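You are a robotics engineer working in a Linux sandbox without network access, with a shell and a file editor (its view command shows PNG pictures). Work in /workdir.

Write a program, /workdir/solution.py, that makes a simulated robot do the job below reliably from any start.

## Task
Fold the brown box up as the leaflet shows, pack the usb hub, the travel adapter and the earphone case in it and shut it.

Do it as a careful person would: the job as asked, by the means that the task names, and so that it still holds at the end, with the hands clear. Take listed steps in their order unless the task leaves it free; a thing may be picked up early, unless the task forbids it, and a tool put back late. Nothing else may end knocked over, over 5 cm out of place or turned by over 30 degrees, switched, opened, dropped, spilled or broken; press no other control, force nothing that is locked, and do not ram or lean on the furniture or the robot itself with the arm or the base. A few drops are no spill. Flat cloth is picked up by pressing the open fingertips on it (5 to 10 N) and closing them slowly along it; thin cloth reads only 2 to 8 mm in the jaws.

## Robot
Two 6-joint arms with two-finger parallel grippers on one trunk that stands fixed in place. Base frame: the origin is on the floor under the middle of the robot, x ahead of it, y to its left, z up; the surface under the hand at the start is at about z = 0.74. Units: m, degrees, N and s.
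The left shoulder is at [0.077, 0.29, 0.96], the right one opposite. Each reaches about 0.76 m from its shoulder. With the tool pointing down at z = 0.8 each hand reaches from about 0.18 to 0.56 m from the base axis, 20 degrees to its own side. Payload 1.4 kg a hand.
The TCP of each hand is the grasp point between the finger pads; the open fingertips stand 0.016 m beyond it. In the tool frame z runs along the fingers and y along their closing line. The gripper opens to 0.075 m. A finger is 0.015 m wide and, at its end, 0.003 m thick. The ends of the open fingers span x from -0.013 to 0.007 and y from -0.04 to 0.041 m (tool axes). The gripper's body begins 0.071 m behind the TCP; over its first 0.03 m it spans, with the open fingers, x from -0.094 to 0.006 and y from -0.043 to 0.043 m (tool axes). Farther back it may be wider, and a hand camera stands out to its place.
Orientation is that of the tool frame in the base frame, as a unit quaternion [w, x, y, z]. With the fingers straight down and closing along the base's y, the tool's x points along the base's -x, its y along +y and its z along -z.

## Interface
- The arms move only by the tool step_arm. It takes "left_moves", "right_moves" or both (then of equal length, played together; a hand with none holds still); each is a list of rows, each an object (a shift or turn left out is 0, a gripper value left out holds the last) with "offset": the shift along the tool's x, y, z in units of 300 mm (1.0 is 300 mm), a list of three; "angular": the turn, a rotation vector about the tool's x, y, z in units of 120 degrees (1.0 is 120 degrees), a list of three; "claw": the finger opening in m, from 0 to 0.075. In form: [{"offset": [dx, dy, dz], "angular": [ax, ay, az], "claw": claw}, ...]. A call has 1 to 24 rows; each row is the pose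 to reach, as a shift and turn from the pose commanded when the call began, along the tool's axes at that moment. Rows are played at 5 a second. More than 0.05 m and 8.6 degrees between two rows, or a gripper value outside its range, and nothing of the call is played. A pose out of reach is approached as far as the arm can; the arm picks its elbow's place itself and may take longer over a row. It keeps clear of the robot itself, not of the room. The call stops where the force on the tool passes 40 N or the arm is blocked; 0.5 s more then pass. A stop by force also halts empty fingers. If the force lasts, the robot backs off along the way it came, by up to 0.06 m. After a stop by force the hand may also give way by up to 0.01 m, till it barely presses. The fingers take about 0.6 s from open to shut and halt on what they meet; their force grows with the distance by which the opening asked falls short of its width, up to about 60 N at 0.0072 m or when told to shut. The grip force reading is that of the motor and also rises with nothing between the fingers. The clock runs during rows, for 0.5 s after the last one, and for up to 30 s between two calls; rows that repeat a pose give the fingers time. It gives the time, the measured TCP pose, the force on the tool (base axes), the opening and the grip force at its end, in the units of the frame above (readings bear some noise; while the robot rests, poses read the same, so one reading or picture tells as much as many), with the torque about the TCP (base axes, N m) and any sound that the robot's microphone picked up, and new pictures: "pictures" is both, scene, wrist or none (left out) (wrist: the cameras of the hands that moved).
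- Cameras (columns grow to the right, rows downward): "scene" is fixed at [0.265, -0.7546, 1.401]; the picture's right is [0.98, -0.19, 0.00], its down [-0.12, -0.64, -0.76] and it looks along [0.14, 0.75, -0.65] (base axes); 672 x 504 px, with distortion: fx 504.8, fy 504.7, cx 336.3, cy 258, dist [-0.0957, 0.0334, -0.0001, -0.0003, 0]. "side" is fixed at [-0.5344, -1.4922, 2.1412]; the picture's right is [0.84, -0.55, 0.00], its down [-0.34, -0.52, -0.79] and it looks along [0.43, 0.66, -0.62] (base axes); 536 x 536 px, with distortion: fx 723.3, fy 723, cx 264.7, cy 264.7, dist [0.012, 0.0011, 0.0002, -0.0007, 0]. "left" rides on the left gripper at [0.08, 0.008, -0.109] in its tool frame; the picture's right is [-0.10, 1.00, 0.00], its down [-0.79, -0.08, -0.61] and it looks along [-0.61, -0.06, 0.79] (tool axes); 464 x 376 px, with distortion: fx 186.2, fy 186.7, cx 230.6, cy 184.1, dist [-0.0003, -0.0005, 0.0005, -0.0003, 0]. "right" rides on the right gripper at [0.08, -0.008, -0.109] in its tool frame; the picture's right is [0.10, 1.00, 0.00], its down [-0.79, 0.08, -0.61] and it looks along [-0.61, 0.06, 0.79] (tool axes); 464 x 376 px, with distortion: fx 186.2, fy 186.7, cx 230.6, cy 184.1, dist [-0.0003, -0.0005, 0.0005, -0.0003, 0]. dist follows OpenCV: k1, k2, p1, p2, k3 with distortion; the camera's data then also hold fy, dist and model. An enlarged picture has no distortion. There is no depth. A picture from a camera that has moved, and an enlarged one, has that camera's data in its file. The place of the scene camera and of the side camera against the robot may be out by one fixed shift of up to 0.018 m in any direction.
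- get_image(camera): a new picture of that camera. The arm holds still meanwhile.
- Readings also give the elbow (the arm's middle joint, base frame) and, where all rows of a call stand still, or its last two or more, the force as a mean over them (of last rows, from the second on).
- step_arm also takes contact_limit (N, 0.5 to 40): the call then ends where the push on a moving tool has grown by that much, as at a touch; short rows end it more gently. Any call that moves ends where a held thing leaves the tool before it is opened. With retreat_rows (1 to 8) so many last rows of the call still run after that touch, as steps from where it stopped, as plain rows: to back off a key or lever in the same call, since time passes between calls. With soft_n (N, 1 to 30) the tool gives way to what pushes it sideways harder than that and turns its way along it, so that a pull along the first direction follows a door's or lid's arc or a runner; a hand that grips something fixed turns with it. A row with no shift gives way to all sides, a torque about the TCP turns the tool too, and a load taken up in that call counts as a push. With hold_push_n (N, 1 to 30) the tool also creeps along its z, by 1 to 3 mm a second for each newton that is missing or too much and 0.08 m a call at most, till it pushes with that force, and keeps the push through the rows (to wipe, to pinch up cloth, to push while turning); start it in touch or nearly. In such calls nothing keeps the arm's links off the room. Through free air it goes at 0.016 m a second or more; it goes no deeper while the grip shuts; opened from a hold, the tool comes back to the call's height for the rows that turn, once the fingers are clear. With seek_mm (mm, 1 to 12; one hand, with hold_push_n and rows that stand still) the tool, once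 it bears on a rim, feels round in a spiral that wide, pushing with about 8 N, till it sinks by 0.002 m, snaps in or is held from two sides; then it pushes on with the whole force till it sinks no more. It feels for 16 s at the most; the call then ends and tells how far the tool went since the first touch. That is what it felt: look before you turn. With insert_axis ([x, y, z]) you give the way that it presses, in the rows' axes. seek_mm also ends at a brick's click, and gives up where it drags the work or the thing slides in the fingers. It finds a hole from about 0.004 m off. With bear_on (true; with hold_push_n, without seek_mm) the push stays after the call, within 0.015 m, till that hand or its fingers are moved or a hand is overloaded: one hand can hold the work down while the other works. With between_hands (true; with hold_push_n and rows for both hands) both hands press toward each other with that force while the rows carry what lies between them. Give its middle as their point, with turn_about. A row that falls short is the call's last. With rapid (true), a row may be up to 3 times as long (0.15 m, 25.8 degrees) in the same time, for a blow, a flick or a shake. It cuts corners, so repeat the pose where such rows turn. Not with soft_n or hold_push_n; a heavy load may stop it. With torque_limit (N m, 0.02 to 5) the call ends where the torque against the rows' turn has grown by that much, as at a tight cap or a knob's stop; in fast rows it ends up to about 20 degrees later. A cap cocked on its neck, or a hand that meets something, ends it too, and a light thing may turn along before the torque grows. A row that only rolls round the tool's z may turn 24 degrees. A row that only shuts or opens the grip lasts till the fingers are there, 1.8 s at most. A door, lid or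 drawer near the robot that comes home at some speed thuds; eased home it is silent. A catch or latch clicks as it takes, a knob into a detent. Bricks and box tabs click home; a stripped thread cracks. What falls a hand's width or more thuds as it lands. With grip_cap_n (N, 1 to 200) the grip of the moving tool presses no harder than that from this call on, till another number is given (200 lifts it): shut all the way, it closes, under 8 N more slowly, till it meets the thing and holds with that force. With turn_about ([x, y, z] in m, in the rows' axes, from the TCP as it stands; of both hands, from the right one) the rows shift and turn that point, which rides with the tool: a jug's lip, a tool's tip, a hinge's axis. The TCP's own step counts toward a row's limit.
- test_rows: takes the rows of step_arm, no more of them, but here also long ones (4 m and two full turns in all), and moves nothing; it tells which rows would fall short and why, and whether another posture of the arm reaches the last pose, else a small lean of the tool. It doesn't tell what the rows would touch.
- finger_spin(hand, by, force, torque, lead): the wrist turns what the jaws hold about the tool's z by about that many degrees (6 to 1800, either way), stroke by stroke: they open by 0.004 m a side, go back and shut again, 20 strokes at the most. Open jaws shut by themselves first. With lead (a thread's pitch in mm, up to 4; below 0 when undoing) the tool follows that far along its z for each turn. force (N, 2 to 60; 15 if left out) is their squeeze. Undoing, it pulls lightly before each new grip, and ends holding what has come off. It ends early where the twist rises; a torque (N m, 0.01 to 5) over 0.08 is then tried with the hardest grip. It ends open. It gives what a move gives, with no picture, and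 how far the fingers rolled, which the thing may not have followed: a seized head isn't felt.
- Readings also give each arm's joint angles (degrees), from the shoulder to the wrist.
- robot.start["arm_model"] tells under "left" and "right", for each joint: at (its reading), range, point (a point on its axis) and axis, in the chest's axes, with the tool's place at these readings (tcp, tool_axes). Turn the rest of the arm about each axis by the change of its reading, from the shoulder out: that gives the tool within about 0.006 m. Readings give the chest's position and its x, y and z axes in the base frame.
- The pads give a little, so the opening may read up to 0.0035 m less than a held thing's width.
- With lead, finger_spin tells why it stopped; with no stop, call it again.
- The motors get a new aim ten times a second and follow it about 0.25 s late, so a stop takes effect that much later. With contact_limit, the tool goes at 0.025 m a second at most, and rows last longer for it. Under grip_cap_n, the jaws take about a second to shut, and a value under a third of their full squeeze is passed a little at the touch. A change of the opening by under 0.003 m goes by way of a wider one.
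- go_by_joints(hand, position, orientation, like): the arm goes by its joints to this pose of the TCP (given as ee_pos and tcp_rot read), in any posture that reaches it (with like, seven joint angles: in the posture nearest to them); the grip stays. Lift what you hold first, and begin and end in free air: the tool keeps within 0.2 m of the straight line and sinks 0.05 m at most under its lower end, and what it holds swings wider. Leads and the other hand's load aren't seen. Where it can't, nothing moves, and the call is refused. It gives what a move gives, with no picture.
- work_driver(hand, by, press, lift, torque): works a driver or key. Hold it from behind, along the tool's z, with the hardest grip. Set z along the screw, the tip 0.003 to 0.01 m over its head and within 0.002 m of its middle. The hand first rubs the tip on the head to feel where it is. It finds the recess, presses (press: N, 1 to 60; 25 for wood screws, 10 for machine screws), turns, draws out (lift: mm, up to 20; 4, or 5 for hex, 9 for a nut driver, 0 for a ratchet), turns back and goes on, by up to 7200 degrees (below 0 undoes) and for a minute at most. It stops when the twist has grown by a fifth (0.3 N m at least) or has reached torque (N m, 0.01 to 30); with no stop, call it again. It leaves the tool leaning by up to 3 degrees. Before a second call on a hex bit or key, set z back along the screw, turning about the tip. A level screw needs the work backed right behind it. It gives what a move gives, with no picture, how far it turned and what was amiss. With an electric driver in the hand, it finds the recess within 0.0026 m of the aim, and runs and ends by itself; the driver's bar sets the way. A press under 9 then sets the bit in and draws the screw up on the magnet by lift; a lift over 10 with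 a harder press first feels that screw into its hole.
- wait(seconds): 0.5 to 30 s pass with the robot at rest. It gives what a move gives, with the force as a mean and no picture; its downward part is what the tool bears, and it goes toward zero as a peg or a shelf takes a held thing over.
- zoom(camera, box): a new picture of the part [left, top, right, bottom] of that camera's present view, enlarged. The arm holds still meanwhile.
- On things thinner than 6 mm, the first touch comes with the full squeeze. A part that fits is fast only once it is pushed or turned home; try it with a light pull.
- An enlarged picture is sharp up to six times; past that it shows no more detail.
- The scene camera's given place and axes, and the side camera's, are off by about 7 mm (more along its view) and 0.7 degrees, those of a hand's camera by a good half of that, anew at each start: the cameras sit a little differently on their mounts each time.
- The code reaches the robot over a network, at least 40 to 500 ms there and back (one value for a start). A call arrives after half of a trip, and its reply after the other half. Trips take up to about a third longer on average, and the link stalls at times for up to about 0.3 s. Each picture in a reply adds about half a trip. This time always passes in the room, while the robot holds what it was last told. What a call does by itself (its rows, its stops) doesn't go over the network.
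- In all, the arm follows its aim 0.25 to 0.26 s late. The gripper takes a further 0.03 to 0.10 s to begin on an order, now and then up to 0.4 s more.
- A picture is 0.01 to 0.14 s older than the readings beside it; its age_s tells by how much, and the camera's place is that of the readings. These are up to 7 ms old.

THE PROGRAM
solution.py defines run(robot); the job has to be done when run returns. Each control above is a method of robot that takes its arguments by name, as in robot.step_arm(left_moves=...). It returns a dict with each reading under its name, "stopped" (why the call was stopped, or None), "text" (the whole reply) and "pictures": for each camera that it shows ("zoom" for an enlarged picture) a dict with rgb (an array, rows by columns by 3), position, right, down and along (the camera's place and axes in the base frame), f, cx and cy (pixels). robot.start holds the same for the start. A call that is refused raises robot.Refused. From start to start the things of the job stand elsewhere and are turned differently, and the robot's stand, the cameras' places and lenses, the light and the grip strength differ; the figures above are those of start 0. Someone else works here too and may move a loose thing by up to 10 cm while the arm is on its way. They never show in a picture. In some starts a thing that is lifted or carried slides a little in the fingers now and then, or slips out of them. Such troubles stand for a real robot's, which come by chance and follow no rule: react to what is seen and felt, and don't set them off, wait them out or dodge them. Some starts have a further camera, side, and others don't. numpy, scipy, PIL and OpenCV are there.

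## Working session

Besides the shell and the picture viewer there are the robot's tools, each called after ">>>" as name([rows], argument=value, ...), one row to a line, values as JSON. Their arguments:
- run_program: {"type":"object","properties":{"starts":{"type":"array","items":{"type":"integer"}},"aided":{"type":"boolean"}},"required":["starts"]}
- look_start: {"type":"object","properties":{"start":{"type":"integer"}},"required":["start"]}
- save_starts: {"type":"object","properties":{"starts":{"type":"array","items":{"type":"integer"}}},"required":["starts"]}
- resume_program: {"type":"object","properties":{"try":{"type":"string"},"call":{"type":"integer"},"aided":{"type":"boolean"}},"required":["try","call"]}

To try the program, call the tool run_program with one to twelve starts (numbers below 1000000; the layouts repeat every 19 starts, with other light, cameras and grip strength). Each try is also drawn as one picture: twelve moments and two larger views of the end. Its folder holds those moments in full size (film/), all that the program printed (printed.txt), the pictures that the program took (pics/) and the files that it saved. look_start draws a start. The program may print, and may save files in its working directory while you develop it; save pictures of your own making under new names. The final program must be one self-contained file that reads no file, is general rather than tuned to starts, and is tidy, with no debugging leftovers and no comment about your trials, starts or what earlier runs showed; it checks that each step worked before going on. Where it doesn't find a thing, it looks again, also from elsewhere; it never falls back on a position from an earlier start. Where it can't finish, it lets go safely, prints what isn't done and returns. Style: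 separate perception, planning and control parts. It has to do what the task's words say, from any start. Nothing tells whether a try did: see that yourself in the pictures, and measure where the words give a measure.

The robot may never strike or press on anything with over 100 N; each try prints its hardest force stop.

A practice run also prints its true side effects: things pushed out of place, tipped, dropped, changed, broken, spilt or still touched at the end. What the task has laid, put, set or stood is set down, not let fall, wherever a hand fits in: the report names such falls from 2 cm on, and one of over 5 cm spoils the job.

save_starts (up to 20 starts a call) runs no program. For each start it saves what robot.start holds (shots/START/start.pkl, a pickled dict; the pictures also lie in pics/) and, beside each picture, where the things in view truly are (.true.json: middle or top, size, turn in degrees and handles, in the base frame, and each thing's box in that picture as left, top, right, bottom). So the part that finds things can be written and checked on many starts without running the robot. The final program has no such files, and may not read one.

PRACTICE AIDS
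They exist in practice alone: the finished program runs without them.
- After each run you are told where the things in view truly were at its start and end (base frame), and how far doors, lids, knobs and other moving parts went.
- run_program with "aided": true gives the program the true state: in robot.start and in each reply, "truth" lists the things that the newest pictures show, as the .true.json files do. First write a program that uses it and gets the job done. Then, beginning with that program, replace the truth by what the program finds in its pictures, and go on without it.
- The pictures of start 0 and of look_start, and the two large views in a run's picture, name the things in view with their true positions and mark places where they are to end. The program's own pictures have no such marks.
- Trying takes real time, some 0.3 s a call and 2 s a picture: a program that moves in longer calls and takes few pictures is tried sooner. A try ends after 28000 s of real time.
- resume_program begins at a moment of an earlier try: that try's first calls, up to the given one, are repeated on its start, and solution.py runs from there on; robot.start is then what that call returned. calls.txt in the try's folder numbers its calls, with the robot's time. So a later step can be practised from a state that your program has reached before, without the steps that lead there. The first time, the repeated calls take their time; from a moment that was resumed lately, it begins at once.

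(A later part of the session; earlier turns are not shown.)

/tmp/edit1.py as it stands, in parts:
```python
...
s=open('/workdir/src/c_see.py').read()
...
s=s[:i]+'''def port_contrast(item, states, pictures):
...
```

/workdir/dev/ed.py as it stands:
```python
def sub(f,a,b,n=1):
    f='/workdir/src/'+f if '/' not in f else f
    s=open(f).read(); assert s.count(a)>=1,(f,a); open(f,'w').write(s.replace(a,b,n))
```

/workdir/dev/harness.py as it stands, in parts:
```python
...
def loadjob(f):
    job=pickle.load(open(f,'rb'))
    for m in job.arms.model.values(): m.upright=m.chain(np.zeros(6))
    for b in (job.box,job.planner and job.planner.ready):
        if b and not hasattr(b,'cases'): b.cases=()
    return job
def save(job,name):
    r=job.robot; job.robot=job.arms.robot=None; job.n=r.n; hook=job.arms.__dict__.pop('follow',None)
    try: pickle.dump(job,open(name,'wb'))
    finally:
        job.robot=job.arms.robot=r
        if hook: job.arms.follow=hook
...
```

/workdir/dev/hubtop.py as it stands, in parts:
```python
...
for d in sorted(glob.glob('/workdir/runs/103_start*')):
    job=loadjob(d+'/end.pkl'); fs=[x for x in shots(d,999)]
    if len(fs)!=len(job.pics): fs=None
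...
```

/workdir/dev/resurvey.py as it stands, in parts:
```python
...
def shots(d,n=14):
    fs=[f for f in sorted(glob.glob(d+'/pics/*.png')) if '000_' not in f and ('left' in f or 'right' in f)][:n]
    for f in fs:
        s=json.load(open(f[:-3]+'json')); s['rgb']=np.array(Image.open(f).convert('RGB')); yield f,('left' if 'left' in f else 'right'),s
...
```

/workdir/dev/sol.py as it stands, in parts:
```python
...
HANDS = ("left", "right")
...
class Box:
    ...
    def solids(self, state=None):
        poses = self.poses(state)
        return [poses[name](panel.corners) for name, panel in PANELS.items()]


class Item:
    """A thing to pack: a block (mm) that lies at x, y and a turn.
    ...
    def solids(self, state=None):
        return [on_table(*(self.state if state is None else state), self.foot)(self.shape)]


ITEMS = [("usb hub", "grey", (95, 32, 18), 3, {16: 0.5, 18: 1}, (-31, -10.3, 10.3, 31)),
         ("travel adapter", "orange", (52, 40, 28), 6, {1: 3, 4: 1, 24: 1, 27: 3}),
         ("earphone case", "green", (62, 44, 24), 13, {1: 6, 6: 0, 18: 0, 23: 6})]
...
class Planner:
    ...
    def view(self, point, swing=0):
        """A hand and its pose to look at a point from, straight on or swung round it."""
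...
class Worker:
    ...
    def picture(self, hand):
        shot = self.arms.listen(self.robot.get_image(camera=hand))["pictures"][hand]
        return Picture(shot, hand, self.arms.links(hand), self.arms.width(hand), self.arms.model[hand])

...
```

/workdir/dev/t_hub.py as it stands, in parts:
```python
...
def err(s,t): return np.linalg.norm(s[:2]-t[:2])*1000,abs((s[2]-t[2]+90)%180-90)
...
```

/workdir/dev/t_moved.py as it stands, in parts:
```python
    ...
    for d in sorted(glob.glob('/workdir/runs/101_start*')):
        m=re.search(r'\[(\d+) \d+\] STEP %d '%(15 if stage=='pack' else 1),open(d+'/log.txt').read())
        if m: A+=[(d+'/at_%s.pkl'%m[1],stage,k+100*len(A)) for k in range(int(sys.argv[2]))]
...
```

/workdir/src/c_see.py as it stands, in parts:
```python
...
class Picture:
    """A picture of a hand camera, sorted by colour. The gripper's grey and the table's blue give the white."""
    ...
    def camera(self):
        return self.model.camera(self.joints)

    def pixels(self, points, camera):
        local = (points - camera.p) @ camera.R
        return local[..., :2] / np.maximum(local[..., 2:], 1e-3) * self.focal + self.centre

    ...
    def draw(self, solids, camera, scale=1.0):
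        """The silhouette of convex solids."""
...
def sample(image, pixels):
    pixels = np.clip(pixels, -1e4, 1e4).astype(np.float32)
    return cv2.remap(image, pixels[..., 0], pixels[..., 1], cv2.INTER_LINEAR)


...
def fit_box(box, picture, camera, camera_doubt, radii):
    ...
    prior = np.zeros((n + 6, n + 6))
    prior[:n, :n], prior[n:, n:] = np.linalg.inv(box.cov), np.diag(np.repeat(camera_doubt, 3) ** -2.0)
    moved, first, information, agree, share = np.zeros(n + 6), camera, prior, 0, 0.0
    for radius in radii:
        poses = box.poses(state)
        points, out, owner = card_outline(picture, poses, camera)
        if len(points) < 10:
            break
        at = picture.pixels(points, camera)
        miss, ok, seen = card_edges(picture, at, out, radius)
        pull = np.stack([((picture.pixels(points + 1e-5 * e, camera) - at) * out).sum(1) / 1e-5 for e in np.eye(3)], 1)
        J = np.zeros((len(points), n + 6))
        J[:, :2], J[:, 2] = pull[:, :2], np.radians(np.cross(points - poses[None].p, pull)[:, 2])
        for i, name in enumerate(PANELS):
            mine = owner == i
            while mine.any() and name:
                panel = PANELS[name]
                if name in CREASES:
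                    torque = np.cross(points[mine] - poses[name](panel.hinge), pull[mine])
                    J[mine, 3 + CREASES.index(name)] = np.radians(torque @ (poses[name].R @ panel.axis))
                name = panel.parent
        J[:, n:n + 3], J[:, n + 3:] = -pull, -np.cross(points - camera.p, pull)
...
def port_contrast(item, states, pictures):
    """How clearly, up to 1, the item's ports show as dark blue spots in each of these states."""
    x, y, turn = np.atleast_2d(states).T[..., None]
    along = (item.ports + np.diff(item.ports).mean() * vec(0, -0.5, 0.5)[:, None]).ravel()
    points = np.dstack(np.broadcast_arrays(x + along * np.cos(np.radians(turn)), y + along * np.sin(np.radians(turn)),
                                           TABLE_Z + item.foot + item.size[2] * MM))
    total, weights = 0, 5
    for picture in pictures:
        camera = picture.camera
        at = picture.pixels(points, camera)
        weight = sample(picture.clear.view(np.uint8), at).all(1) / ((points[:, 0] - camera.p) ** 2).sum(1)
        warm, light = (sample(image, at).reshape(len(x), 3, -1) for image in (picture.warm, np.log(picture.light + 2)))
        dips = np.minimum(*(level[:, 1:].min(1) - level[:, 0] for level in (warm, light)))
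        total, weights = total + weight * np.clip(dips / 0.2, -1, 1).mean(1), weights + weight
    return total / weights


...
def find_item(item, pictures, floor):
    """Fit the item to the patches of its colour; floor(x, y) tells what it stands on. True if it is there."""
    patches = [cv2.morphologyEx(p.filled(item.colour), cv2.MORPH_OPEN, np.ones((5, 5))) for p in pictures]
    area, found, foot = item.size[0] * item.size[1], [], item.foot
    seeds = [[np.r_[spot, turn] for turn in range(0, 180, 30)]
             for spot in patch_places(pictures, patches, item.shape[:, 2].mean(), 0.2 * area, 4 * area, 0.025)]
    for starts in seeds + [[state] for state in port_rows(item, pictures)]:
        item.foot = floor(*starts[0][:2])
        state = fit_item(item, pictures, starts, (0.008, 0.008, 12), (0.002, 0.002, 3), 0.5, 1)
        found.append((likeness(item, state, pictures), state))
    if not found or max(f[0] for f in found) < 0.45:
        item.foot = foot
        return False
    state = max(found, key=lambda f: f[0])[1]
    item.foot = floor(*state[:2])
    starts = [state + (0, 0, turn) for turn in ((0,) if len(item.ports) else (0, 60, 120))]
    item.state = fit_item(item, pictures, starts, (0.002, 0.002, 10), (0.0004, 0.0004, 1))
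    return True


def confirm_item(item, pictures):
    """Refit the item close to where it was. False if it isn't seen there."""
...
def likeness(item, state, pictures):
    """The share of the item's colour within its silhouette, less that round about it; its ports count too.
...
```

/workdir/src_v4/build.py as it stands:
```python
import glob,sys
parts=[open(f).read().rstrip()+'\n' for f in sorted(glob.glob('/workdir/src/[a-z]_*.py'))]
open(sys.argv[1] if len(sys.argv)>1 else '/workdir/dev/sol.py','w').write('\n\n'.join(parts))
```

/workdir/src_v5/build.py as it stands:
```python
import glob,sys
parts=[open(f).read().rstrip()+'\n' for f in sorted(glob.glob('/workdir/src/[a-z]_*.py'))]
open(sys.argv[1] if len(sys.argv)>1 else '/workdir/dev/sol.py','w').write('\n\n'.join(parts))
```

View /workdir/dev/no.png

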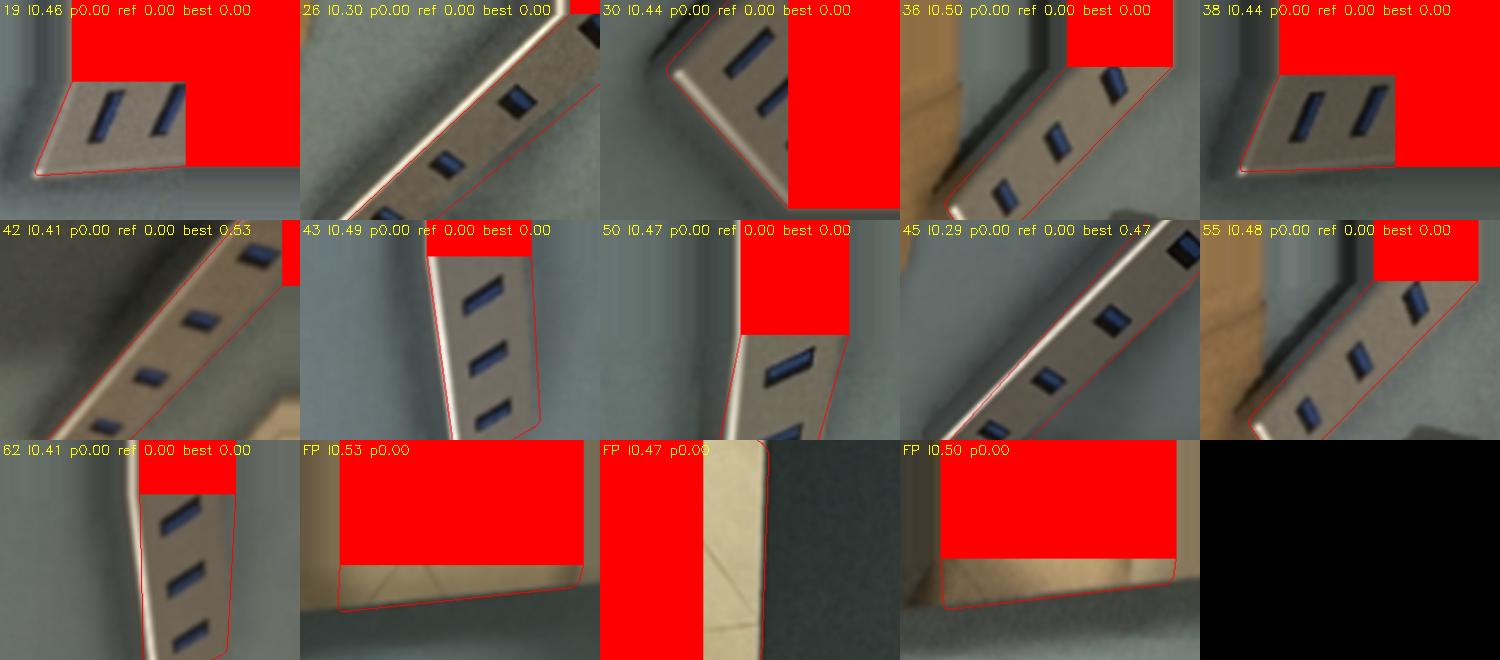

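```bash
cd /workdir; cat > /tmp/edit3.py <<'E'
import sys; sys.path.insert(0,'/workdir/dev')
from ed import sub
sub('c_see.py','''        at = picture.pixels(points, camera)
        weight = sample(picture.clear.view(np.uint8), at).all(1) / ((points[:, 0] - camera.p) ** 2).sum(1)
        warm, light = (sample(image, at).reshape(len(x), 3, -1) for image in (picture.warm, np.log(picture.light + 2)))
        dips = np.minimum(*(level[:, 1:].min(1) - level[:, 0] for level in (warm, light)))
        total, weights = total + weight * np.clip(dips / 0.2, -1, 1).mean(1), weights + weight
''','''        clear, warm, light = (sample(image, picture.pixels(points, camera)).reshape(len(x), 3, -1)
                              for image in (picture.clear.view(np.uint8), picture.warm, picture.light))
        dips = np.minimum(*(level[:, 1:].min(1) - level[:, 0] for level in (warm, np.log(light + 2))))
        weight = clear.all(1) / ((points[:, :1] - camera.p) ** 2).sum(2)
        total, weights = total + (weight * np.clip(dips / 0.2, -1, 1)).sum(1), weights + weight.sum(1)
''')
sub('c_see.py','total, weights = 0, 5','total, weights = 0, 20')
sub('c_see.py','''        found.append((likeness(item, state, pictures), state))
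''','''        shown = max(sample(p.clear.view(np.uint8), p.pixels(np.array(item.solids(state)), p.camera)).mean() for p in pictures)
        found.append((likeness(item, state, pictures) - 0.3 * (1 - shown), state))
''')
E
python /tmp/edit3.py && python src/build.py; time timeout 550 python dev/t_hub.py 104 102 103 101 > /tmp/th.txt; grep -c . /tmp/th.txt; awk -F'|' '$3 ~ /!|no/ || $0 ~ /NOT/' /tmp/th.txt; echo; awk '{print $6}' /tmp/th.txt | sort -n | head -4 | tr '\n' ' ';  awk '{print $4}' /tmp/th.txt | sort -n | tail -3 | tr '\n' ' '; awk '{print $3}' /tmp/th.txt | sort -n | tail -3 | tr '\n' ' '; for k in 2 3; do cut -d'|' -f$k /tmp/th.txt | awk '{for(i=2;i<=4;i++) if($i=="-")n++; for(i=8;i<=9;i++) if($i=="no")m++} END{print $1,"notfound",n,"no",m}'; done
```

```text
48
101_start26 err  8.3  3.0 like 0.85 port 0.76 cpu 1.9 | old 1/4 1/3 - - - c no 1/3 | new 1/5 1/3 - - - c 5/1! 1/3

0.68 0.77 0.79 0.83 4.0 4.0 4.0 17.1 17.2 18.1 old notfound 7 no 4
new notfound 4 no 
real	1m54.368s
user	3m44.007s
sys	0m1.073s
```

```bash
cd /workdir; cat > dev/t_conf.py <<'E'
import sys; sys.path.insert(0,'/workdir/dev')
from t_hub import *
def one(d):
    job=loadjob(d+'/end.pkl'); fs=list(shots(d,999)); out=[]; n=0
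    L=[int(x) for x in re.findall(r'\[(\d+) \d+\]  move ',open(d+'/log.txt').read())]; N=[int(x) for x in re.findall(r'\[(\d+) \d+\]   now ',open(d+'/log.txt').read())]
    calls=[l.split() for l in open(d+'/calls.txt')]; gi=[int(c[0]) for c in calls if c[-1]=='get_image']
    if len(gi)!=len(fs): return d+' mismatch %d %d'%(len(gi),len(fs))
    by=dict(zip(gi,fs)); names=re.findall(r'\]  move (\w+)',open(d+'/log.txt').read())
    for rec in job.pics:
        w=[nm for a,b,nm in zip(L,N,names) if a<rec['n']<=b]
        if not w: continue
        k=['usb','tra','ear'].index(w[0]); f,h,s=by[rec['n']]; m=job.arms.model[h]; m.errors=rec['errors']; p=Picture(s,h,rec['q'],rec['w'],m); R=[]
        for M in (old,sol):
            it=M.Item(*M.ITEMS[k]); it.state,it.foot=rec['items'][k][0].copy(),rec['items'][k][1]; R.append(it.state if M.confirm_item(it,[p]) else None)
        n+=1
        if (R[0] is None)!=(R[1] is None): out.append('%s@%d old %s new %s'%(w[0],rec['n'],R[0] is not None,R[1] is not None))
        elif R[0] is not None and (err(*R)[0]>2.5 or err(*R)[1]>4): out.append('%s@%d d %.0f/%.0f'%(w[0],rec['n'],*err(*R)))
    pics=[Picture(s,h,r['q'],r['w'],job.arms.model[h]) for r,(f,h,s) in zip(job.pics[:14],fs)]
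    for h in HANDS: job.arms.model[h].errors=[r for r in job.pics[14:] if r['hand']==h][0]['errors']
    for k in (1,2):
        R=[]
        for M in (old,sol):
            it=M.Item(*M.ITEMS[k]); M.find_item(it,pics,lambda x,y:0.); R.append(it.state)
        if R[1] is None or err(*R)[0]>2 or err(*R)[1]>4: out.append('survey %d %s'%(k,R))
    return '%s %d %s'%(d[-11:],n,out)
for r in Pool(2).imap(one,sorted(glob.glob('/workdir/runs/103_*')+glob.glob('/workdir/runs/101_*'))): print(r,flush=True)
E
time timeout 500 python dev/t_conf.py
```

```text
101_start19 14 []
101_start20 12 []
101_start21 8 []
101_start25 14 []
101_start26 17 ['survey 1 [array([  0.5,  -0.1, 126. ]), array([  0.5,  -0.1, 127.2])]']
101_start27 4 []
101_start30 14 []
101_start33 35 ['usb@29 d 9/1']
101_start34 10 []
101_start35 17 []
101_start36 12 []
101_start37 15 []
103_start45 24 []
103_start49 22 ['usb@716 d 53/0']
103_start52 24 ['usb@29 d 10/1']
103_start53 18 []
103_start54 25 ['survey 1 [array([  0.5,  -0. , 172.8]), array([  0.5,  -0. , 357. ])]']
103_start55 21 []
103_start56 20 []
103_start57 25 []
103_start58 20 []
103_start60 19 []
103_start61 26 ['usb@722 old False new True']
103_start63 22 []
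real	0m30.872s
user	0m54.831s
sys	0m2.467s
```

```bash
cd /workdir; grep -n "def " src/g_fold.py; sed -n '/def wall_finger/,/def raise_back/p' src/g_fold.py; for d in runs/103_start*; do echo $d; sed -n '/STEP 10/,/STEP 11/p' $d/log.txt | grep -E "  T |heard" | cut -c1-150 | tail -14; done | head -100
```

```text
4:    def bite(self, hand, crease, R, behind, down, inward):
12:        def jaws(angle, width, z=2):
15:        def load(angle, width, force, outer=0.0, pull=0.0):
38:    def prise(self, hand, crease, R, least, inward=3, view=None):
61:    def sweep(self, hand, crease, R, top, anchor):
69:        def at(point, force):
72:        def edge(angle):
75:        def onto(angle):
105:    def fold(self, hand, crease, R, least, top, holder, measure, staged=False):
127:    def clamp(self, hand, k):
139:    def swing_ear(self, hand, k, name, top):
144:        def way(angle, off):
158:    def wall_finger(self, y, z, lean, gap=0, force=(0, 0), heel=0):
164:    def roll_wall(self):
189:    def pinch_wall(self):
197:    def click_wall(self):
204:        def jaws(z, down=0, out=0):
218:    def raise_back(self):
222:        def turned(angle):
225:        def at(angle, pull):
245:    def close_lid(self):
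249:        def left(pull):
252:        def right(wall, lid, along, more=0.0, forward=0.0):
258:        def tuck(y, force):
261:        def lid_angle():
    def wall_finger(self, y, z, lean, gap=0, force=(0, 0), heel=0):
        """The left hand with its inner finger at this place of the front wall's section, its heel lowered by an angle."""
        R = ry(heel) @ rx(-lean) @ DOWN
        half = R[:, 1] * gap / 2
        return self.pose(vec(ROLL_X, y, z) + half, R), self.push((0, *force), -half)

    def roll_wall(self):
        """Raise the front wall from its end and turn the inner wall over the ears, into the opening jaws."""
        arms, at, bias = self.arms, self.wall_finger, np.zeros(2)
        angles = vec(*map(self.box.angle, FRONT_FLAT[0]))
        y, z = wall_point(*angles)
        flat = angles[0] < 20 and angles.sum() < 50
        self.travel({"left": at(y + 17, z + 12, 30, 0 if flat else 48)[0]}, 0.0 if flat else 0.048)
        self.box.either(FRONT_SPRUNG, FRONT_SLIPPED, FRONT_FLAT, FRONT_LOCKED)
        if flat:
            arms.follow({"left": [at(y + 13, z, 30), at(y + 6, z, 30)]}, 0.005)
            arms.settle("left", 0.0015, 1)
            arms.follow({"left": [at(y, z, 30, 0, (-1, 0)), at(y - 2, z + 1, 30, 0, (-3, 0))]
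                         + [at(*p, 30, 0, (f, 0)) for *p, f in [(184, 16, -2.5), (180, 27, -2), (171, 43, -1.6),
                                                                (159, 57, -1.3), (146, 68, -1.2)] if p[1] > z + 5]}, 0.006)
            over = [(134, 75, 12), (122, 79, 24), (110, 81, 36), (97, 80, 48), (80, 76, 48), (66, 68, 48)]
        else:
            arms.follow({"left": [at(y + 8, z + 2, 30, 48), at(y, z, 30, 48, (-1, 0))]}, 0.006)
            over = [(*wall_point(*angles + (vec(76, 30, 74) - angles) * t), 48) for t in (0.2, 0.4, 0.6, 0.8)]
        for y, z, lean, gap, force, heel in [(y, z, 29, gap, (-1.3, -0.5), 0) for y, z, gap in over] + [
                (58, 57, 22, 48, (-1.5, -1.5), 0), (56, 51, 18, 47, (-1, -2), 5), (56, 45, 14, 45, (-1, -2.5), 11),
                (60, 36, 9, 40, (-1, -3), 18), (67, 28, 3, 30, (-1, -3), HEEL)]:
            arms.follow({"left": [at(y, z, lean, gap, bias + force, heel)]}, 0.004, 3, claw={"left": gap * MM})
            miss = self.finger("left", (0, -1, 0))[1:] - (y, z)
            bias = vec(np.clip(bias[0] - 0.15 * miss[0], -5, 5), np.clip(bias[1] - 0.3 * miss[1], -4, 2))

    def pinch_wall(self):
        """Squeeze the front wall and the inner wall together."""
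        arms, at = self.arms, self.wall_finger
        arms.follow({"left": [at(72, 25, 0, 22, (0, -3), HEEL)]}, 0.006, claw={"left": 0.02}, rest=2)
        arms.follow({"left": [at(78, 24, 0, 10, (0, -4), HEEL)]}, 0.006, claw={"left": 0.0}, grip_cap_n=200, rest=10)
        if not 0.005 < arms.width("left") < 0.014:
            raise Trouble("the front wall isn't rolled in")

    def click_wall(self):
        """With the jaws loose round the rolled wall, the heel of the hand presses its tabs home.

        If no click is heard, a light pull tries them: a wall that isn't fast then springs open."""
        arms = self.arms
        x, y, _ = self.finger("left")

        def jaws(z, down=0, out=0):
            return self.pose((x, y + out, z), ry(HEEL) @ DOWN), self.push(-down * UP, (120, 0, 38))
        for gap in (9.5, 10.5, 8.5):
            arms.grip("left", gap * MM, rows=6)
            for force in (10, 18, 0.95 * arms.firmest("left")):
                arms.follow({"left": jaws(15, force)}, 0.004, rest=3)
            arms.follow({"left": jaws(15, 8)})
        self.box.either(*[FRONT_LOCKED] if arms.clicks >= 2 else [FRONT_SPRUNG, FRONT_LOCKED])
        arms.follow({"left": jaws(15, 2)})
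        arms.grip("left", 0.03)
        if arms.clicks < 2:
            arms.follow({"left": [jaws(34), jaws(34, out=17), jaws(34)]}, 0.005)
        arms.follow({"left": [jaws(34), jaws(75)]}, 0.015, slack=0.03, rest=2)

    def raise_back(self):
runs/103_start45
[430 1026]   T  l [-50.3  84.   18.3] e[2.1 0.2 3.3] F[  0   0 -18] w10 r [ -3.9 -57.9   1. ] e[-3.9 -1.9 -1. ] F[  0   0 -18] w0 box 396 54 2 z0 fw=9
[431 1029]   MSG heard: click, click
[432 1029]   T  l [-53.1  85.1  13.4] e[-0.7  1.3 -1.6] F[  0   0 -28] w10 r [ -3.8 -57.9   1. ] e[-3.8 -1.9 -1.1] F[  0   0 -18] w0 box 396 54 2 z0 f
[434 1032]   T  l [-50.3  84.1  19.4] e[2.1 0.3 4.4] F[ 0  0 -8] w10 r [ -4.  -57.8   1. ] e[-4.  -1.8 -1. ] F[  0   0 -18] w0 box 396 55 2 z0 fw=90 t
[437 1036]   T  l [-50.1  84.4  19.3] e[2.3 0.7 4.3] F[  0   0 -10] w11 r [ -3.9 -57.8   1. ] e[-3.9 -1.8 -1. ] F[  0   0 -18] w0 box 396 55 2 z0 fw=9
[439 1039]   T  l [-50.   84.1  18. ] e[2.4 0.4 3. ] F[  0   0 -18] w11 r [ -3.9 -57.8   1. ] e[-3.9 -1.8 -1. ] F[  0   0 -18] w0 box 396 55 2 z0 fw=9
[441 1042]   T  l [-53.2  85.   14. ] e[-0.8  1.3 -1. ] F[  0   0 -28] w11 r [ -3.9 -57.8   0.9] e[-3.9 -1.8 -1.1] F[  0   0 -18] w0 box 396 55 2 z0 f
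[443 1045]   T  l [-50.   84.6  19.4] e[2.4 0.8 4.4] F[ 0  0 -8] w11 r [ -3.9 -57.8   1. ] e[-3.9 -1.8 -1. ] F[  0   0 -18] w0 box 396 55 2 z0 fw=90 t
[446 1050]   T  l [-50.   84.3  19.4] e[2.4 0.6 4.4] F[  0   0 -10] w10 r [ -4.  -57.7   1. ] e[-4.  -1.7 -1. ] F[  0   0 -18] w0 box 396 55 2 z0 fw=9
[448 1052]   T  l [-49.9  84.2  17.7] e[2.5 0.4 2.7] F[  0   0 -18] w10 r [ -4.  -57.7   1. ] e[-4.  -1.7 -1. ] F[  0   0 -18] w0 box 396 55 2 z0 fw=9
[450 1056]   T  l [-53.7  85.9  13.2] e[-1.3  2.2 -1.8] F[  0   0 -28] w10 r [ -3.9 -57.7   0.9] e[-3.9 -1.7 -1.1] F[  0   0 -18] w0 box 396 55 2 z0 f
[452 1059]   T  l [-49.8  84.6  19.3] e[2.6 0.8 4.3] F[ 0  0 -8] w10 r [ -3.9 -57.7   0.9] e[-3.9 -1.7 -1.1] F[  0   0 -18] w0 box 396 55 2 z0 fw=90 t
[454 1062]   T  l [-50.   85.1  20.4] e[2.4 1.4 5.4] F[ 0  0 -2] w10 r [ -3.9 -57.6   1. ] e[-3.9 -1.6 -1. ] F[  0   0 -18] w0 box 396 55 2 z0 fw=90 t
[457 1066]   T  l [-49.9  89.6  72.1] e[ 2.5  5.9 -2.9] F[0 0 0] w30 r [ -4.  -57.6   1.1] e[-4.  -1.6 -0.9] F[  0   0 -18] w0 box 396 55 2 z0 fw=89 t
runs/103_start49
[465 1121]   T  l [-52.   85.4  17.3] e[2.7 0.4 2.3] F[  0   0 -18] w10 r [ -4.6 -57.2   1.3] e[-4.6 -1.2 -0.7] F[  0   0 -18] w0 box 400 45 -1 z0 fw=
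[466 1124]   MSG heard: click, click
[467 1124]   T  l [-55.8  87.   10.9] e[-1.   1.9 -4.1] F[  0   0 -29] w10 r [ -4.6 -57.1   1.3] e[-4.6 -1.1 -0.7] F[  0   0 -18] w0 box 400 45 -1 z0 
[469 1127]   T  l [-52.   86.1  18.3] e[2.7 1.  3.3] F[ 0  0 -8] w10 r [ -4.6 -57.1   1.2] e[-4.6 -1.1 -0.8] F[  0   0 -18] w0 box 400 45 -1 z0 fw=90 
[472 1132]   T  l [-51.8  85.9  18.4] e[2.9 0.8 3.4] F[  0   0 -10] w11 r [ -4.6 -57.    1.3] e[-4.6 -1.  -0.7] F[  0   0 -18] w0 box 401 45 -1 z0 fw=
[474 1134]   T  l [-52.2  85.6  16.8] e[2.5 0.6 1.8] F[  0   0 -18] w11 r [ -4.6 -57.    1.2] e[-4.6 -1.  -0.8] F[  0   0 -18] w0 box 401 45 -1 z0 fw=
[476 1138]   T  l [-55.   86.8  10.9] e[-0.3  1.8 -4.1] F[  0   0 -29] w11 r [ -4.6 -56.9   1.2] e[-4.6 -0.9 -0.8] F[  0   0 -18] w0 box 401 45 -1 z0 
[478 1141]   T  l [-52.1  86.2  18. ] e[2.6 1.1 3. ] F[ 0  0 -8] w11 r [ -4.6 -56.9   1.2] e[-4.6 -0.9 -0.8] F[  0   0 -18] w0 box 401 45 -1 z0 fw=90 
[481 1146]   T  l [-51.9  86.   17.9] e[2.9 0.9 2.9] F[  0   0 -10] w9 r [ -4.7 -56.8   1.2] e[-4.7 -0.8 -0.8] F[  0   0 -18] w0 box 401 46 -1 z0 fw=9
[483 1149]   T  l [-51.6  86.   16.2] e[3.1 1.  1.2] F[  0   0 -18] w9 r [ -4.7 -56.8   1.2] e[-4.7 -0.8 -0.8] F[  0   0 -18] w0 box 401 46 -1 z0 fw=9
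[485 1152]   T  l [-55.4  86.9  11.2] e[-0.7  1.8 -3.8] F[  0   0 -29] w9 r [ -4.6 -56.7   1.2] e[-4.6 -0.7 -0.8] F[  0   0 -18] w0 box 401 46 -1 z0 f
[487 1155]   T  l [-52.   86.3  18.3] e[2.7 1.2 3.3] F[ 0  0 -8] w9 r [ -4.6 -56.7   1.1] e[-4.6 -0.7 -0.9] F[  0   0 -18] w0 box 401 46 -1 z0 fw=90 t
[489 1158]   T  l [-52.2  86.8  19.1] e[2.5 1.7 4.1] F[ 0  0 -2] w9 r [ -4.6 -56.7   1.2] e[-4.6 -0.7 -0.8] F[  0   0 -18] w0 box 401 46 -1 z0 fw=90 t
[492 1163]   T  l [-52.8  92.4  72.4] e[ 1.9  7.4 -2.6] F[0 0 0] w30 r [ -4.8 -56.7   1.2] e[-4.8 -0.7 -0.8] F[  0   0 -18] w0 box 401 46 -1 z0 fw=89 
runs/103_start52
[476 1037]   T  l [-50.6  83.9  17.3] e[2.8 0.5 2.3] F[  0   0 -18] w10 r [ -3.3 -58.2   1.1] e[-3.3 -2.2 -0.9] F[  0   0 -18] w0 box 405 18 -1 z0 fw=
[477 1039]   MSG heard: click, click
[478 1039]   T  l [-53.2  85.6  13.5] e[ 0.2  2.2 -1.5] F[  0   0 -27] w10 r [ -3.  -58.    1.1] e[-3.  -2.  -0.9] F[  0   0 -18] w0 box 405 18 -1 z0 
[483 1045]   T  l [-50.2  85.1  18.8] e[3.3 1.7 3.8] F[ 0  0 -8] w10 r [ -1.6 -57.1   1.8] e[-1.6 -1.1 -0.2] F[  0   0 -18] w0 box 405 18 -1 z0 fw=90 
[486 1049]   T  l [-50.2  85.5  18.3] e[3.2 2.1 3.3] F[  0   0 -10] w10 r [ -2.1 -57.5   1.3] e[-2.1 -1.5 -0.7] F[  0   0 -18] w0 box 405 18 -1 z0 fw=
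[488 1051]   T  l [-49.5  84.7  16.6] e[3.9 1.3 1.6] F[  0   0 -18] w10 r [ -2.  -57.5   1.3] e[-2.  -1.5 -0.7] F[  0   0 -18] w0 box 405 18 -1 z0 fw=
[490 1053]   T  l [-52.4  86.   12.9] e[ 1.1  2.6 -2.1] F[  0   0 -27] w10 r [ -1.9 -57.3   1.4] e[-1.9 -1.3 -0.6] F[  0   0 -18] w0 box 405 18 -1 z0 
[492 1056]   T  l [-49.9  85.   18.1] e[3.5 1.6 3.1] F[ 0  0 -8] w10 r [ -2.  -57.3   1.4] e[-2.  -1.3 -0.6] F[  0   0 -18] w0 box 405 19 -1 z0 fw=90 
[495 1060]   T  l [-50.2  85.4  17.8] e[3.2 2.  2.8] F[  0   0 -10] w9 r [ -2.1 -57.2   1.5] e[-2.1 -1.2 -0.5] F[  0   0 -18] w0 box 405 19 -1 z0 fw=9
[497 1062]   T  l [-49.8  85.3  16.1] e[3.7 1.9 1.1] F[  0   0 -18] w9 r [ -2.1 -57.2   1.5] e[-2.1 -1.2 -0.5] F[  0   0 -18] w0 box 405 19 -1 z0 fw=9
[499 1064]   T  l [-52.   86.3  13.4] e[ 1.5  2.9 -1.6] F[  0   0 -27] w9 r [ -2.  -57.1   1.4] e[-2.  -1.1 -0.6] F[  0   0 -18] w0 box 405 19 -1 z0 f
[501 1067]   T  l [-49.3  85.4  18. ] e[4.1 2.  3. ] F[ 0  0 -8] w9 r [ -2.  -57.1   1.4] e[-2.  -1.1 -0.6] F[  0   0 -18] w0 box 405 19 -1 z0 fw=90 t
[503 1069]   T  l [-48.6  85.8  19. ] e[4.8 2.4 4. ] F[ 0  0 -2] w9 r [ -2.  -57.1   1.4] e[-2.  -1.1 -0.6] F[  0   0 -18] w0 box 406 19 -1 z0 fw=90 t
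[506 1073]   T  l [-49.9  90.9  71.2] e[ 3.6  7.5 -3.8] F[0 0 0] w30 r [ -2.1 -57.    1.5] e[-2.1 -1.  -0.5] F[  0   0 -18] w0 box 406 19 -1 z0 fw=89 
runs/103_start53
[459 963]   MSG heard: click, click
[460 963]   T  l [-51.   83.9  19.5] e[0.9 0.5 4.5] F[  0   0 -18] w10 r [ -4.8 -60.    0.3] e[-4.8 -4.  -1.7] F[  0   0 -18] w0 box 392 64 -1 z0 fw=9
[462 965]   T  l [-53.   85.2  15.4] e[-1.1  1.8  0.4] F[  0   0 -26] w10 r [ -4.8 -59.9   0.2] e[-4.8 -3.9 -1.8] F[  0   0 -18] w0 box 392 64 -1 z0 f
[464 968]   T  l [-50.9  84.3  20.3] e[1.  0.8 5.3] F[ 0  0 -8] w10 r [ -4.8 -59.9   0.2] e[-4.8 -3.9 -1.8] F[  0   0 -18] w0 box 392 64 -1 z0 fw=90 t
[467 971]   T  l [-50.6  84.2  19.9] e[1.3 0.7 4.9] F[  0   0 -10] w10 r [ -4.8 -59.9   0.2] e[-4.8 -3.9 -1.8] F[  0   0 -18] w0 box 392 64 -1 z0 fw=9
[469 973]   T  l [-50.7  84.4  18.8] e[1.2 0.9 3.8] F[  0   0 -18] w10 r [ -4.8 -59.7   0.2] e[-4.8 -3.7 -1.8] F[  0   0 -18] w0 box 392 64 -1 z0 fw=9
[471 975]   T  l [-53.6  85.3  16. ] e[-1.7  1.9  1. ] F[  0   0 -26] w10 r [ -4.7 -59.8   0.2] e[-4.7 -3.8 -1.8] F[  0   0 -18] w0 box 392 64 -1 z0 f
[473 978]   T  l [-50.6  84.2  20.2] e[1.3 0.7 5.2] F[ 0  0 -8] w10 r [ -4.8 -59.7   0.2] e[-4.8 -3.7 -1.8] F[  0   0 -18] w0 box 392 64 -1 z0 fw=90 t
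[476 981]   T  l [-50.5  84.2  19.8] e[1.4 0.7 4.8] F[  0   0 -10] w9 r [ -4.8 -59.7   0.2] e[-4.8 -3.7 -1.8] F[  0   0 -18] w0 box 392 64 -1 z0 fw=90
[478 983]   T  l [-50.6  84.5  18.9] e[1.3 1.1 3.9] F[  0   0 -18] w9 r [ -4.8 -59.7   0.2] e[-4.8 -3.7 -1.8] F[  0   0 -18] w0 box 392 64 -1 z0 fw=90
[480 985]   T  l [-53.6  85.7  15.9] e[-1.7  2.2  0.9] F[  0   0 -26] w9 r [ -5.1 -59.5   0.5] e[-5.1 -3.5 -1.5] F[  0   0 -18] w0 box 392 64 -1 z0 fw
[482 988]   T  l [-50.4  84.7  20.2] e[1.5 1.3 5.2] F[ 0  0 -8] w9 r [ -5.1 -59.5   0.5] e[-5.1 -3.5 -1.5] F[  0   0 -18] w0 box 392 64 -1 z0 fw=90 to
[484 990]   T  l [-50.7  84.6  21.1] e[1.2 1.2 6.1] F[ 0  0 -2] w9 r [ -5.1 -59.5   0.5] e[-5.1 -3.5 -1.5] F[  0   0 -18] w0 box 393 64 -1 z0 fw=90 to
[487 995]   T  l [-50.1  86.4  72.6] e[ 1.8  2.9 -2.4] F[0 0 0] w30 r [ -5.1 -59.5   0.6] e[-5.1 -3.5 -1.4] F[  0   0 -18] w0 box 393 64 -2 z0 fw=89 t
runs/103_start54
[449 1130]   T  l [-46.9  83.1  19.2] e[1.  1.3 4.2] F[  0   0 -18] w10 r [ -5.5 -58.2   0.2] e[-5.5 -2.2 -1.9] F[  0   0 -18] w0 box 393 22 0 z0 fw=9
[450 1133]   MSG heard: click, click
[451 1133]   T  l [-49.8  84.5  14.5] e[-1.9  2.6 -0.5] F[  0   0 -27] w10 r [ -5.4 -58.2   0.1] e[-5.4 -2.2 -1.9] F[  0   0 -18] w0 box 393 22 0 z0 f
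[453 1136]   T  l [-46.4  82.9  20.3] e[1.5 1.1 5.3] F[ 0  0 -8] w10 r [ -5.4 -58.3   0.1] e[-5.4 -2.3 -1.9] F[  0   0 -18] w0 box 393 22 0 z0 fw=90 t
[456 1141]   T  l [-46.9  83.   20.7] e[1.1 1.1 5.7] F[  0   0 -10] w11 r [ -5.5 -58.1   0.2] e[-5.5 -2.1 -1.8] F[  0   0 -18] w0 box 393 22 0 z0 fw=9
[458 1144]   T  l [-46.7  83.5  19.4] e[1.2 1.7 4.4] F[  0   0 -18] w11 r [ -5.5 -58.1   0.2] e[-5.5 -2.1 -1.8] F[  0   0 -18] w0 box 393 22 0 z0 fw=9
[460 1147]   T  l [-49.   84.7  15.8] e[-1.   2.8  0.8] F[  0   0 -26] w11 r [ -5.4 -58.    0.2] e[-5.4 -2.  -1.8] F[  0   0 -18] w0 box 393 22 0 z0 f
[462 1150]   T  l [-46.5  83.3  20.2] e[1.5 1.4 5.2] F[ 0  0 -8] w11 r [ -5.5 -58.    0.2] e[-5.5 -2.  -1.8] F[  0   0 -18] w0 box 393 22 0 z0 fw=90 t
[465 1155]   T  l [-46.7  83.1  20.2] e[1.2 1.2 5.2] F[  0   0 -10] w10 r [ -5.6 -57.9   0.2] e[-5.6 -1.9 -1.8] F[  0   0 -18] w0 box 393 22 0 z0 fw=9
[467 1158]   T  l [-47.4  83.4  19. ] e[0.5 1.6 4. ] F[  0   0 -18] w10 r [ -5.6 -57.9   0.2] e[-5.6 -1.9 -1.8] F[  0   0 -18] w0 box 393 22 0 z0 fw=9
[469 1162]   T  l [-48.6  83.8  16.5] e[-0.7  2.   1.5] F[  0   0 -26] w10 r [ -5.5 -57.8   0.2] e[-5.5 -1.8 -1.8] F[  0   0 -18] w0 box 393 22 0 z0 f
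[471 1165]   T  l [-46.5  82.9  20.3] e[1.4 1.  5.3] F[ 0  0 -8] w10 r [ -5.5 -57.8   0.2] e[-5.5 -1.8 -1.8] F[  0   0 -18] w0 box 393 22 0 z0 fw=90 t
[473 1168]   T  l [-46.2  83.1  20.9] e[1.7 1.3 5.9] F[ 0  0 -2] w10 r [ -5.5 -57.8   0.2] e[-5.5 -1.8 -1.8] F[  0   0 -18] w0 box 393 22 0 z0 fw=90 t
[476 1173]   T  l [-45.6  88.4  71.9] e[ 2.3  6.5 -3.1] F[0 0 0] w30 r [ -6.1 -57.5   0.3] e[-6.1 -1.5 -1.7] F[  0   0 -18] w0 box 393 22 0 z0 fw=89 t
runs/103_start55
[465 966]   T  l [-48.7  83.5  19.9] e[5.8 0.4 4.9] F[  0   0 -18] w9 r [  0.6 -59.9   1.1] e[ 0.6 -3.9 -0.9] F[  0   0 -18] w0 box 386 57 0 z0 fw=90 
[467 968]   T  l [-50.1  84.4  17.5] e[4.4 1.2 2.5] F[  0   0 -23] w9 r [  0.7 -59.9   1.1] e[ 0.7 -3.9 -0.9] F[  0   0 -18] w0 box 386 57 0 z0 fw=90 
[468 971]   MSG heard: click, click
[469 971]   T  l [-48.3  83.9  19.3] e[6.1 0.7 4.3] F[ 0  0 -8] w10 r [  0.7 -59.9   1.1] e[ 0.7 -3.9 -0.9] F[  0   0 -18] w0 box 386 57 0 z0 fw=90 to
[472 974]   T  l [-48.4  83.7  19.4] e[6.1 0.5 4.4] F[  0   0 -10] w10 r [  0.7 -59.9   1.2] e[ 0.7 -3.9 -0.8] F[  0   0 -18] w0 box 387 57 0 z0 fw=90
[474 977]   T  l [-48.6  83.5  19.1] e[5.8 0.3 4.1] F[  0   0 -18] w10 r [  0.8 -60.    1.2] e[ 0.8 -4.  -0.8] F[  0   0 -18] w0 box 387 57 0 z0 fw=90
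[476 978]   T  l [-50.5  83.7  18.1] e[3.9 0.5 3.1] F[  0   0 -23] w10 r [  0.8 -59.8   1.2] e[ 0.8 -3.8 -0.8] F[  0   0 -18] w0 box 387 57 0 z0 fw=90
[478 981]   T  l [-48.2  83.1  18.7] e[ 6.3 -0.1  3.7] F[ 0  0 -8] w10 r [  0.9 -59.9   1.1] e[ 0.9 -3.9 -0.9] F[  0   0 -18] w0 box 387 57 0 z0 fw=90
[481 984]   T  l [-48.4  83.4  18.9] e[6.  0.2 3.9] F[  0   0 -10] w9 r [  0.8 -59.8   1.2] e[ 0.8 -3.8 -0.8] F[  0   0 -18] w0 box 387 57 0 z0 fw=90 
[483 987]   T  l [-48.4  83.8  18.8] e[6.  0.6 3.8] F[  0   0 -18] w9 r [  0.8 -59.8   1.2] e[ 0.8 -3.8 -0.8] F[  0   0 -18] w0 box 387 57 0 z0 fw=90 
[485 989]   T  l [-49.8  84.1  18.3] e[4.7 0.9 3.3] F[  0   0 -23] w9 r [  0.8 -59.6   1. ] e[ 0.8 -3.6 -1. ] F[  0   0 -18] w0 box 387 57 0 z0 fw=90 
[487 991]   T  l [-48.   84.4  19.2] e[6.5 1.2 4.2] F[ 0  0 -8] w9 r [  0.8 -59.7   1. ] e[ 0.8 -3.7 -1. ] F[  0   0 -18] w0 box 387 57 0 z0 fw=90 top
[489 993]   T  l [-48.6  83.8  19.7] e[5.8 0.6 4.7] F[ 0  0 -2] w9 r [  0.8 -59.8   1. ] e[ 0.8 -3.8 -1. ] F[  0   0 -18] w0 box 387 57 0 z0 fw=90 top
[492 997]   T  l [-54.3  87.4  70.5] e[ 0.2  4.3 -4.5] F[0 0 0] w30 r [  0.8 -59.7   1.1] e[ 0.8 -3.7 -0.9] F[  0   0 -18] w0 box 387 57 0 z0 fw=90 to
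runs/103_start56
[493 1021]   T  l [-51.   84.1  17.9] e[ 1.  -0.2  2.9] F[  0   0 -18] w10 r [ -1.8 -61.2   1.4] e[-1.8 -5.2 -0.6] F[  0   0 -18] w0 box 392 58 -1 z0 
[494 1023]   MSG heard: click, click
[495 1023]   T  l [-55.3  84.9  12.1] e[-3.3  0.6 -2.9] F[  0   0 -30] w10 r [ -1.7 -61.1   1.3] e[-1.7 -5.1 -0.7] F[  0   0 -18] w0 box 392 59 -1 z0 
[497 1026]   T  l [-50.5  84.9  19.5] e[1.5 0.6 4.5] F[ 0  0 -8] w10 r [ -1.6 -61.1   1.3] e[-1.6 -5.1 -0.7] F[  0   0 -18] w0 box 392 59 -1 z0 fw=90 
[500 1029]   T  l [-50.5  84.8  19.4] e[1.5 0.5 4.4] F[  0   0 -10] w11 r [ -1.6 -61.    1.4] e[-1.6 -5.  -0.6] F[  0   0 -18] w0 box 392 59 -1 z0 fw=
[502 1032]   T  l [-50.7  83.9  17.9] e[ 1.4 -0.5  2.9] F[  0   0 -18] w11 r [ -2.1 -61.3   1.1] e[-2.1 -5.3 -0.9] F[  0   0 -18] w0 box 392 59 -1 z0 
[504 1034]   T  l [-54.9  84.7  12.2] e[-2.9  0.4 -2.8] F[  0   0 -30] w11 r [ -1.9 -61.2   1.1] e[-1.9 -5.2 -0.9] F[  0   0 -18] w0 box 392 59 -1 z0 
[506 1037]   T  l [-50.1  84.4  19.4] e[1.9 0.1 4.4] F[ 0  0 -8] w11 r [ -1.9 -61.2   1.2] e[-1.9 -5.2 -0.8] F[  0   0 -18] w0 box 392 59 -1 z0 fw=90 
[509 1040]   T  l [-50.5  84.5  19.3] e[1.5 0.2 4.3] F[  0   0 -10] w10 r [ -2.  -61.    1.2] e[-2.  -5.  -0.8] F[  0   0 -18] w0 box 393 59 -1 z0 fw=
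```

```bash
cd /workdir; cat > /tmp/v.py <<'E'
import sys; sys.path.insert(0,'/workdir/dev')
from t_hub import *
T=[]
for d,n in (('101_start33',29),('103_start52',29),('103_start49',716),('103_start61',722)):
    d='/workdir/runs/'+d; job=loadjob(d+'/end.pkl'); calls=[l.split() for l in open(d+'/calls.txt')]; by=dict(zip([int(c[0]) for c in calls if c[-1]=='get_image'],shots(d,999)))
    rec=[r for r in job.pics if r['n']==n][0]; f,h,s=by[n]; m=job.arms.model[h]; m.errors=rec['errors']; p=Picture(s,h,rec['q'],rec['w'],m); a=p.rgb.copy()
    for M,col in ((old,(255,0,0)),(sol,(0,255,0))):
        it=M.Item(*M.ITEMS[0]); it.state,it.foot=rec['items'][0][0].copy(),rec['items'][0][1]; ok=M.confirm_item(it,[p])
        cv2.drawContours(a,cv2.findContours(p.draw(it.solids(),p.camera),cv2.RETR_LIST,cv2.CHAIN_APPROX_NONE)[0],-1,col,1); print(n,ok,it.state*[1000,1000,1],it.foot)
    t=rec['truth'].get('usb hub'); print('  truth',t and (t['centre'],t['yaw'],t['tilt']),'before',rec['items'][0][0]*[1000,1000,1]); T.append(a)
Image.fromarray(np.vstack([np.hstack(T[:2]),np.hstack(T[2:])])).resize((1392,1128)).save('/workdir/dev/v.png')
E
python /tmp/v.py; for d in runs/103_start*; do echo $d $(sed -n '/STEP 10/,/STEP 11/p' $d/log.txt | grep -E "  T " | grep -o "F\[  0   0 -[23][0-9]\]" | tail -1) $(sed -n '/STEP 10/,/STEP 11/p' $d/log.txt | grep -E "  T " | grep -o "top=[0-9]*" | tr '\n' ' ' | sed 's/top=//g'); done
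```

```text
29 True [534.7 -59.2 106. ] 0.0
29 True [537.7 -68.2 107. ] 0.0
  truth ([0.549, -0.068, 0.752], 108.0, 6) before [537.7 -68.2 102. ]
29 True [534.4 -58.9 106. ] 0.0
29 True [536.7 -68.6 105. ] 0.0
  truth ([0.549, -0.068, 0.752], 108.0, 6) before [537.4 -67.1 102. ]
716 True [188.9 371.4   6. ] 0.0
716 True [241.4 376.7   6. ] 0.0
  truth ([0.261, 0.38, 0.749], 6.0, 0) before [251.9 378.2   6. ]
722 False [481.  326.2 192. ] 0.0
722 True [541. 372. 182.] 0.0
  truth ([0.572, 0.366, 0.749], -167.0, 0) before [481.  326.2 192. ]
runs/103_start45 F[ 0 0 -28] 58 75 83 84 84 84 89 89 89 89 89 89 89 88
runs/103_start49 F[ 0 0 -29] 59 67 80 80 80 80 89 89 89 89 89 89 89 88
runs/103_start52 F[ 0 0 -27] 57 76 81 82 82 82 87 88 89 89 89 89 89 88
runs/103_start53 F[ 0 0 -26] 62 80 87 90 90 90 90 90 90 90 90 90 90 88
runs/103_start54 F[ 0 0 -26] 60 80 81 82 82 82 89 89 89 89 89 89 89 88
runs/103_start55 F[ 0 0 -23] 60 67 73 80 80 80 82 83 84 84 84 84 84 82
runs/103_start56 F[ 0 0 -30] 60 75 84 86 87 87 89 89 89 89 89 89 89 88
runs/103_start57 F[ 0 0 -26] 60 75 81 81 82 82 88 88 88 88 88 88 88 87
runs/103_start58 F[ 0 0 -26] 60 63 80 80 80 80 85 86 86 86 86 86 86 85
runs/103_start60 F[ 0 0 -28] 59 78 81 82 82 82 90 90 89 89 90 90 90 88
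runs/103_start61 F[ 0 0 -32] 57 59 82 82 82 82 88 88 88 88 89 89 89 88
runs/103_start63 F[ 0 0 -28] 60 70 81 81 81 81 89 89 90 90 90 90 90 88
```

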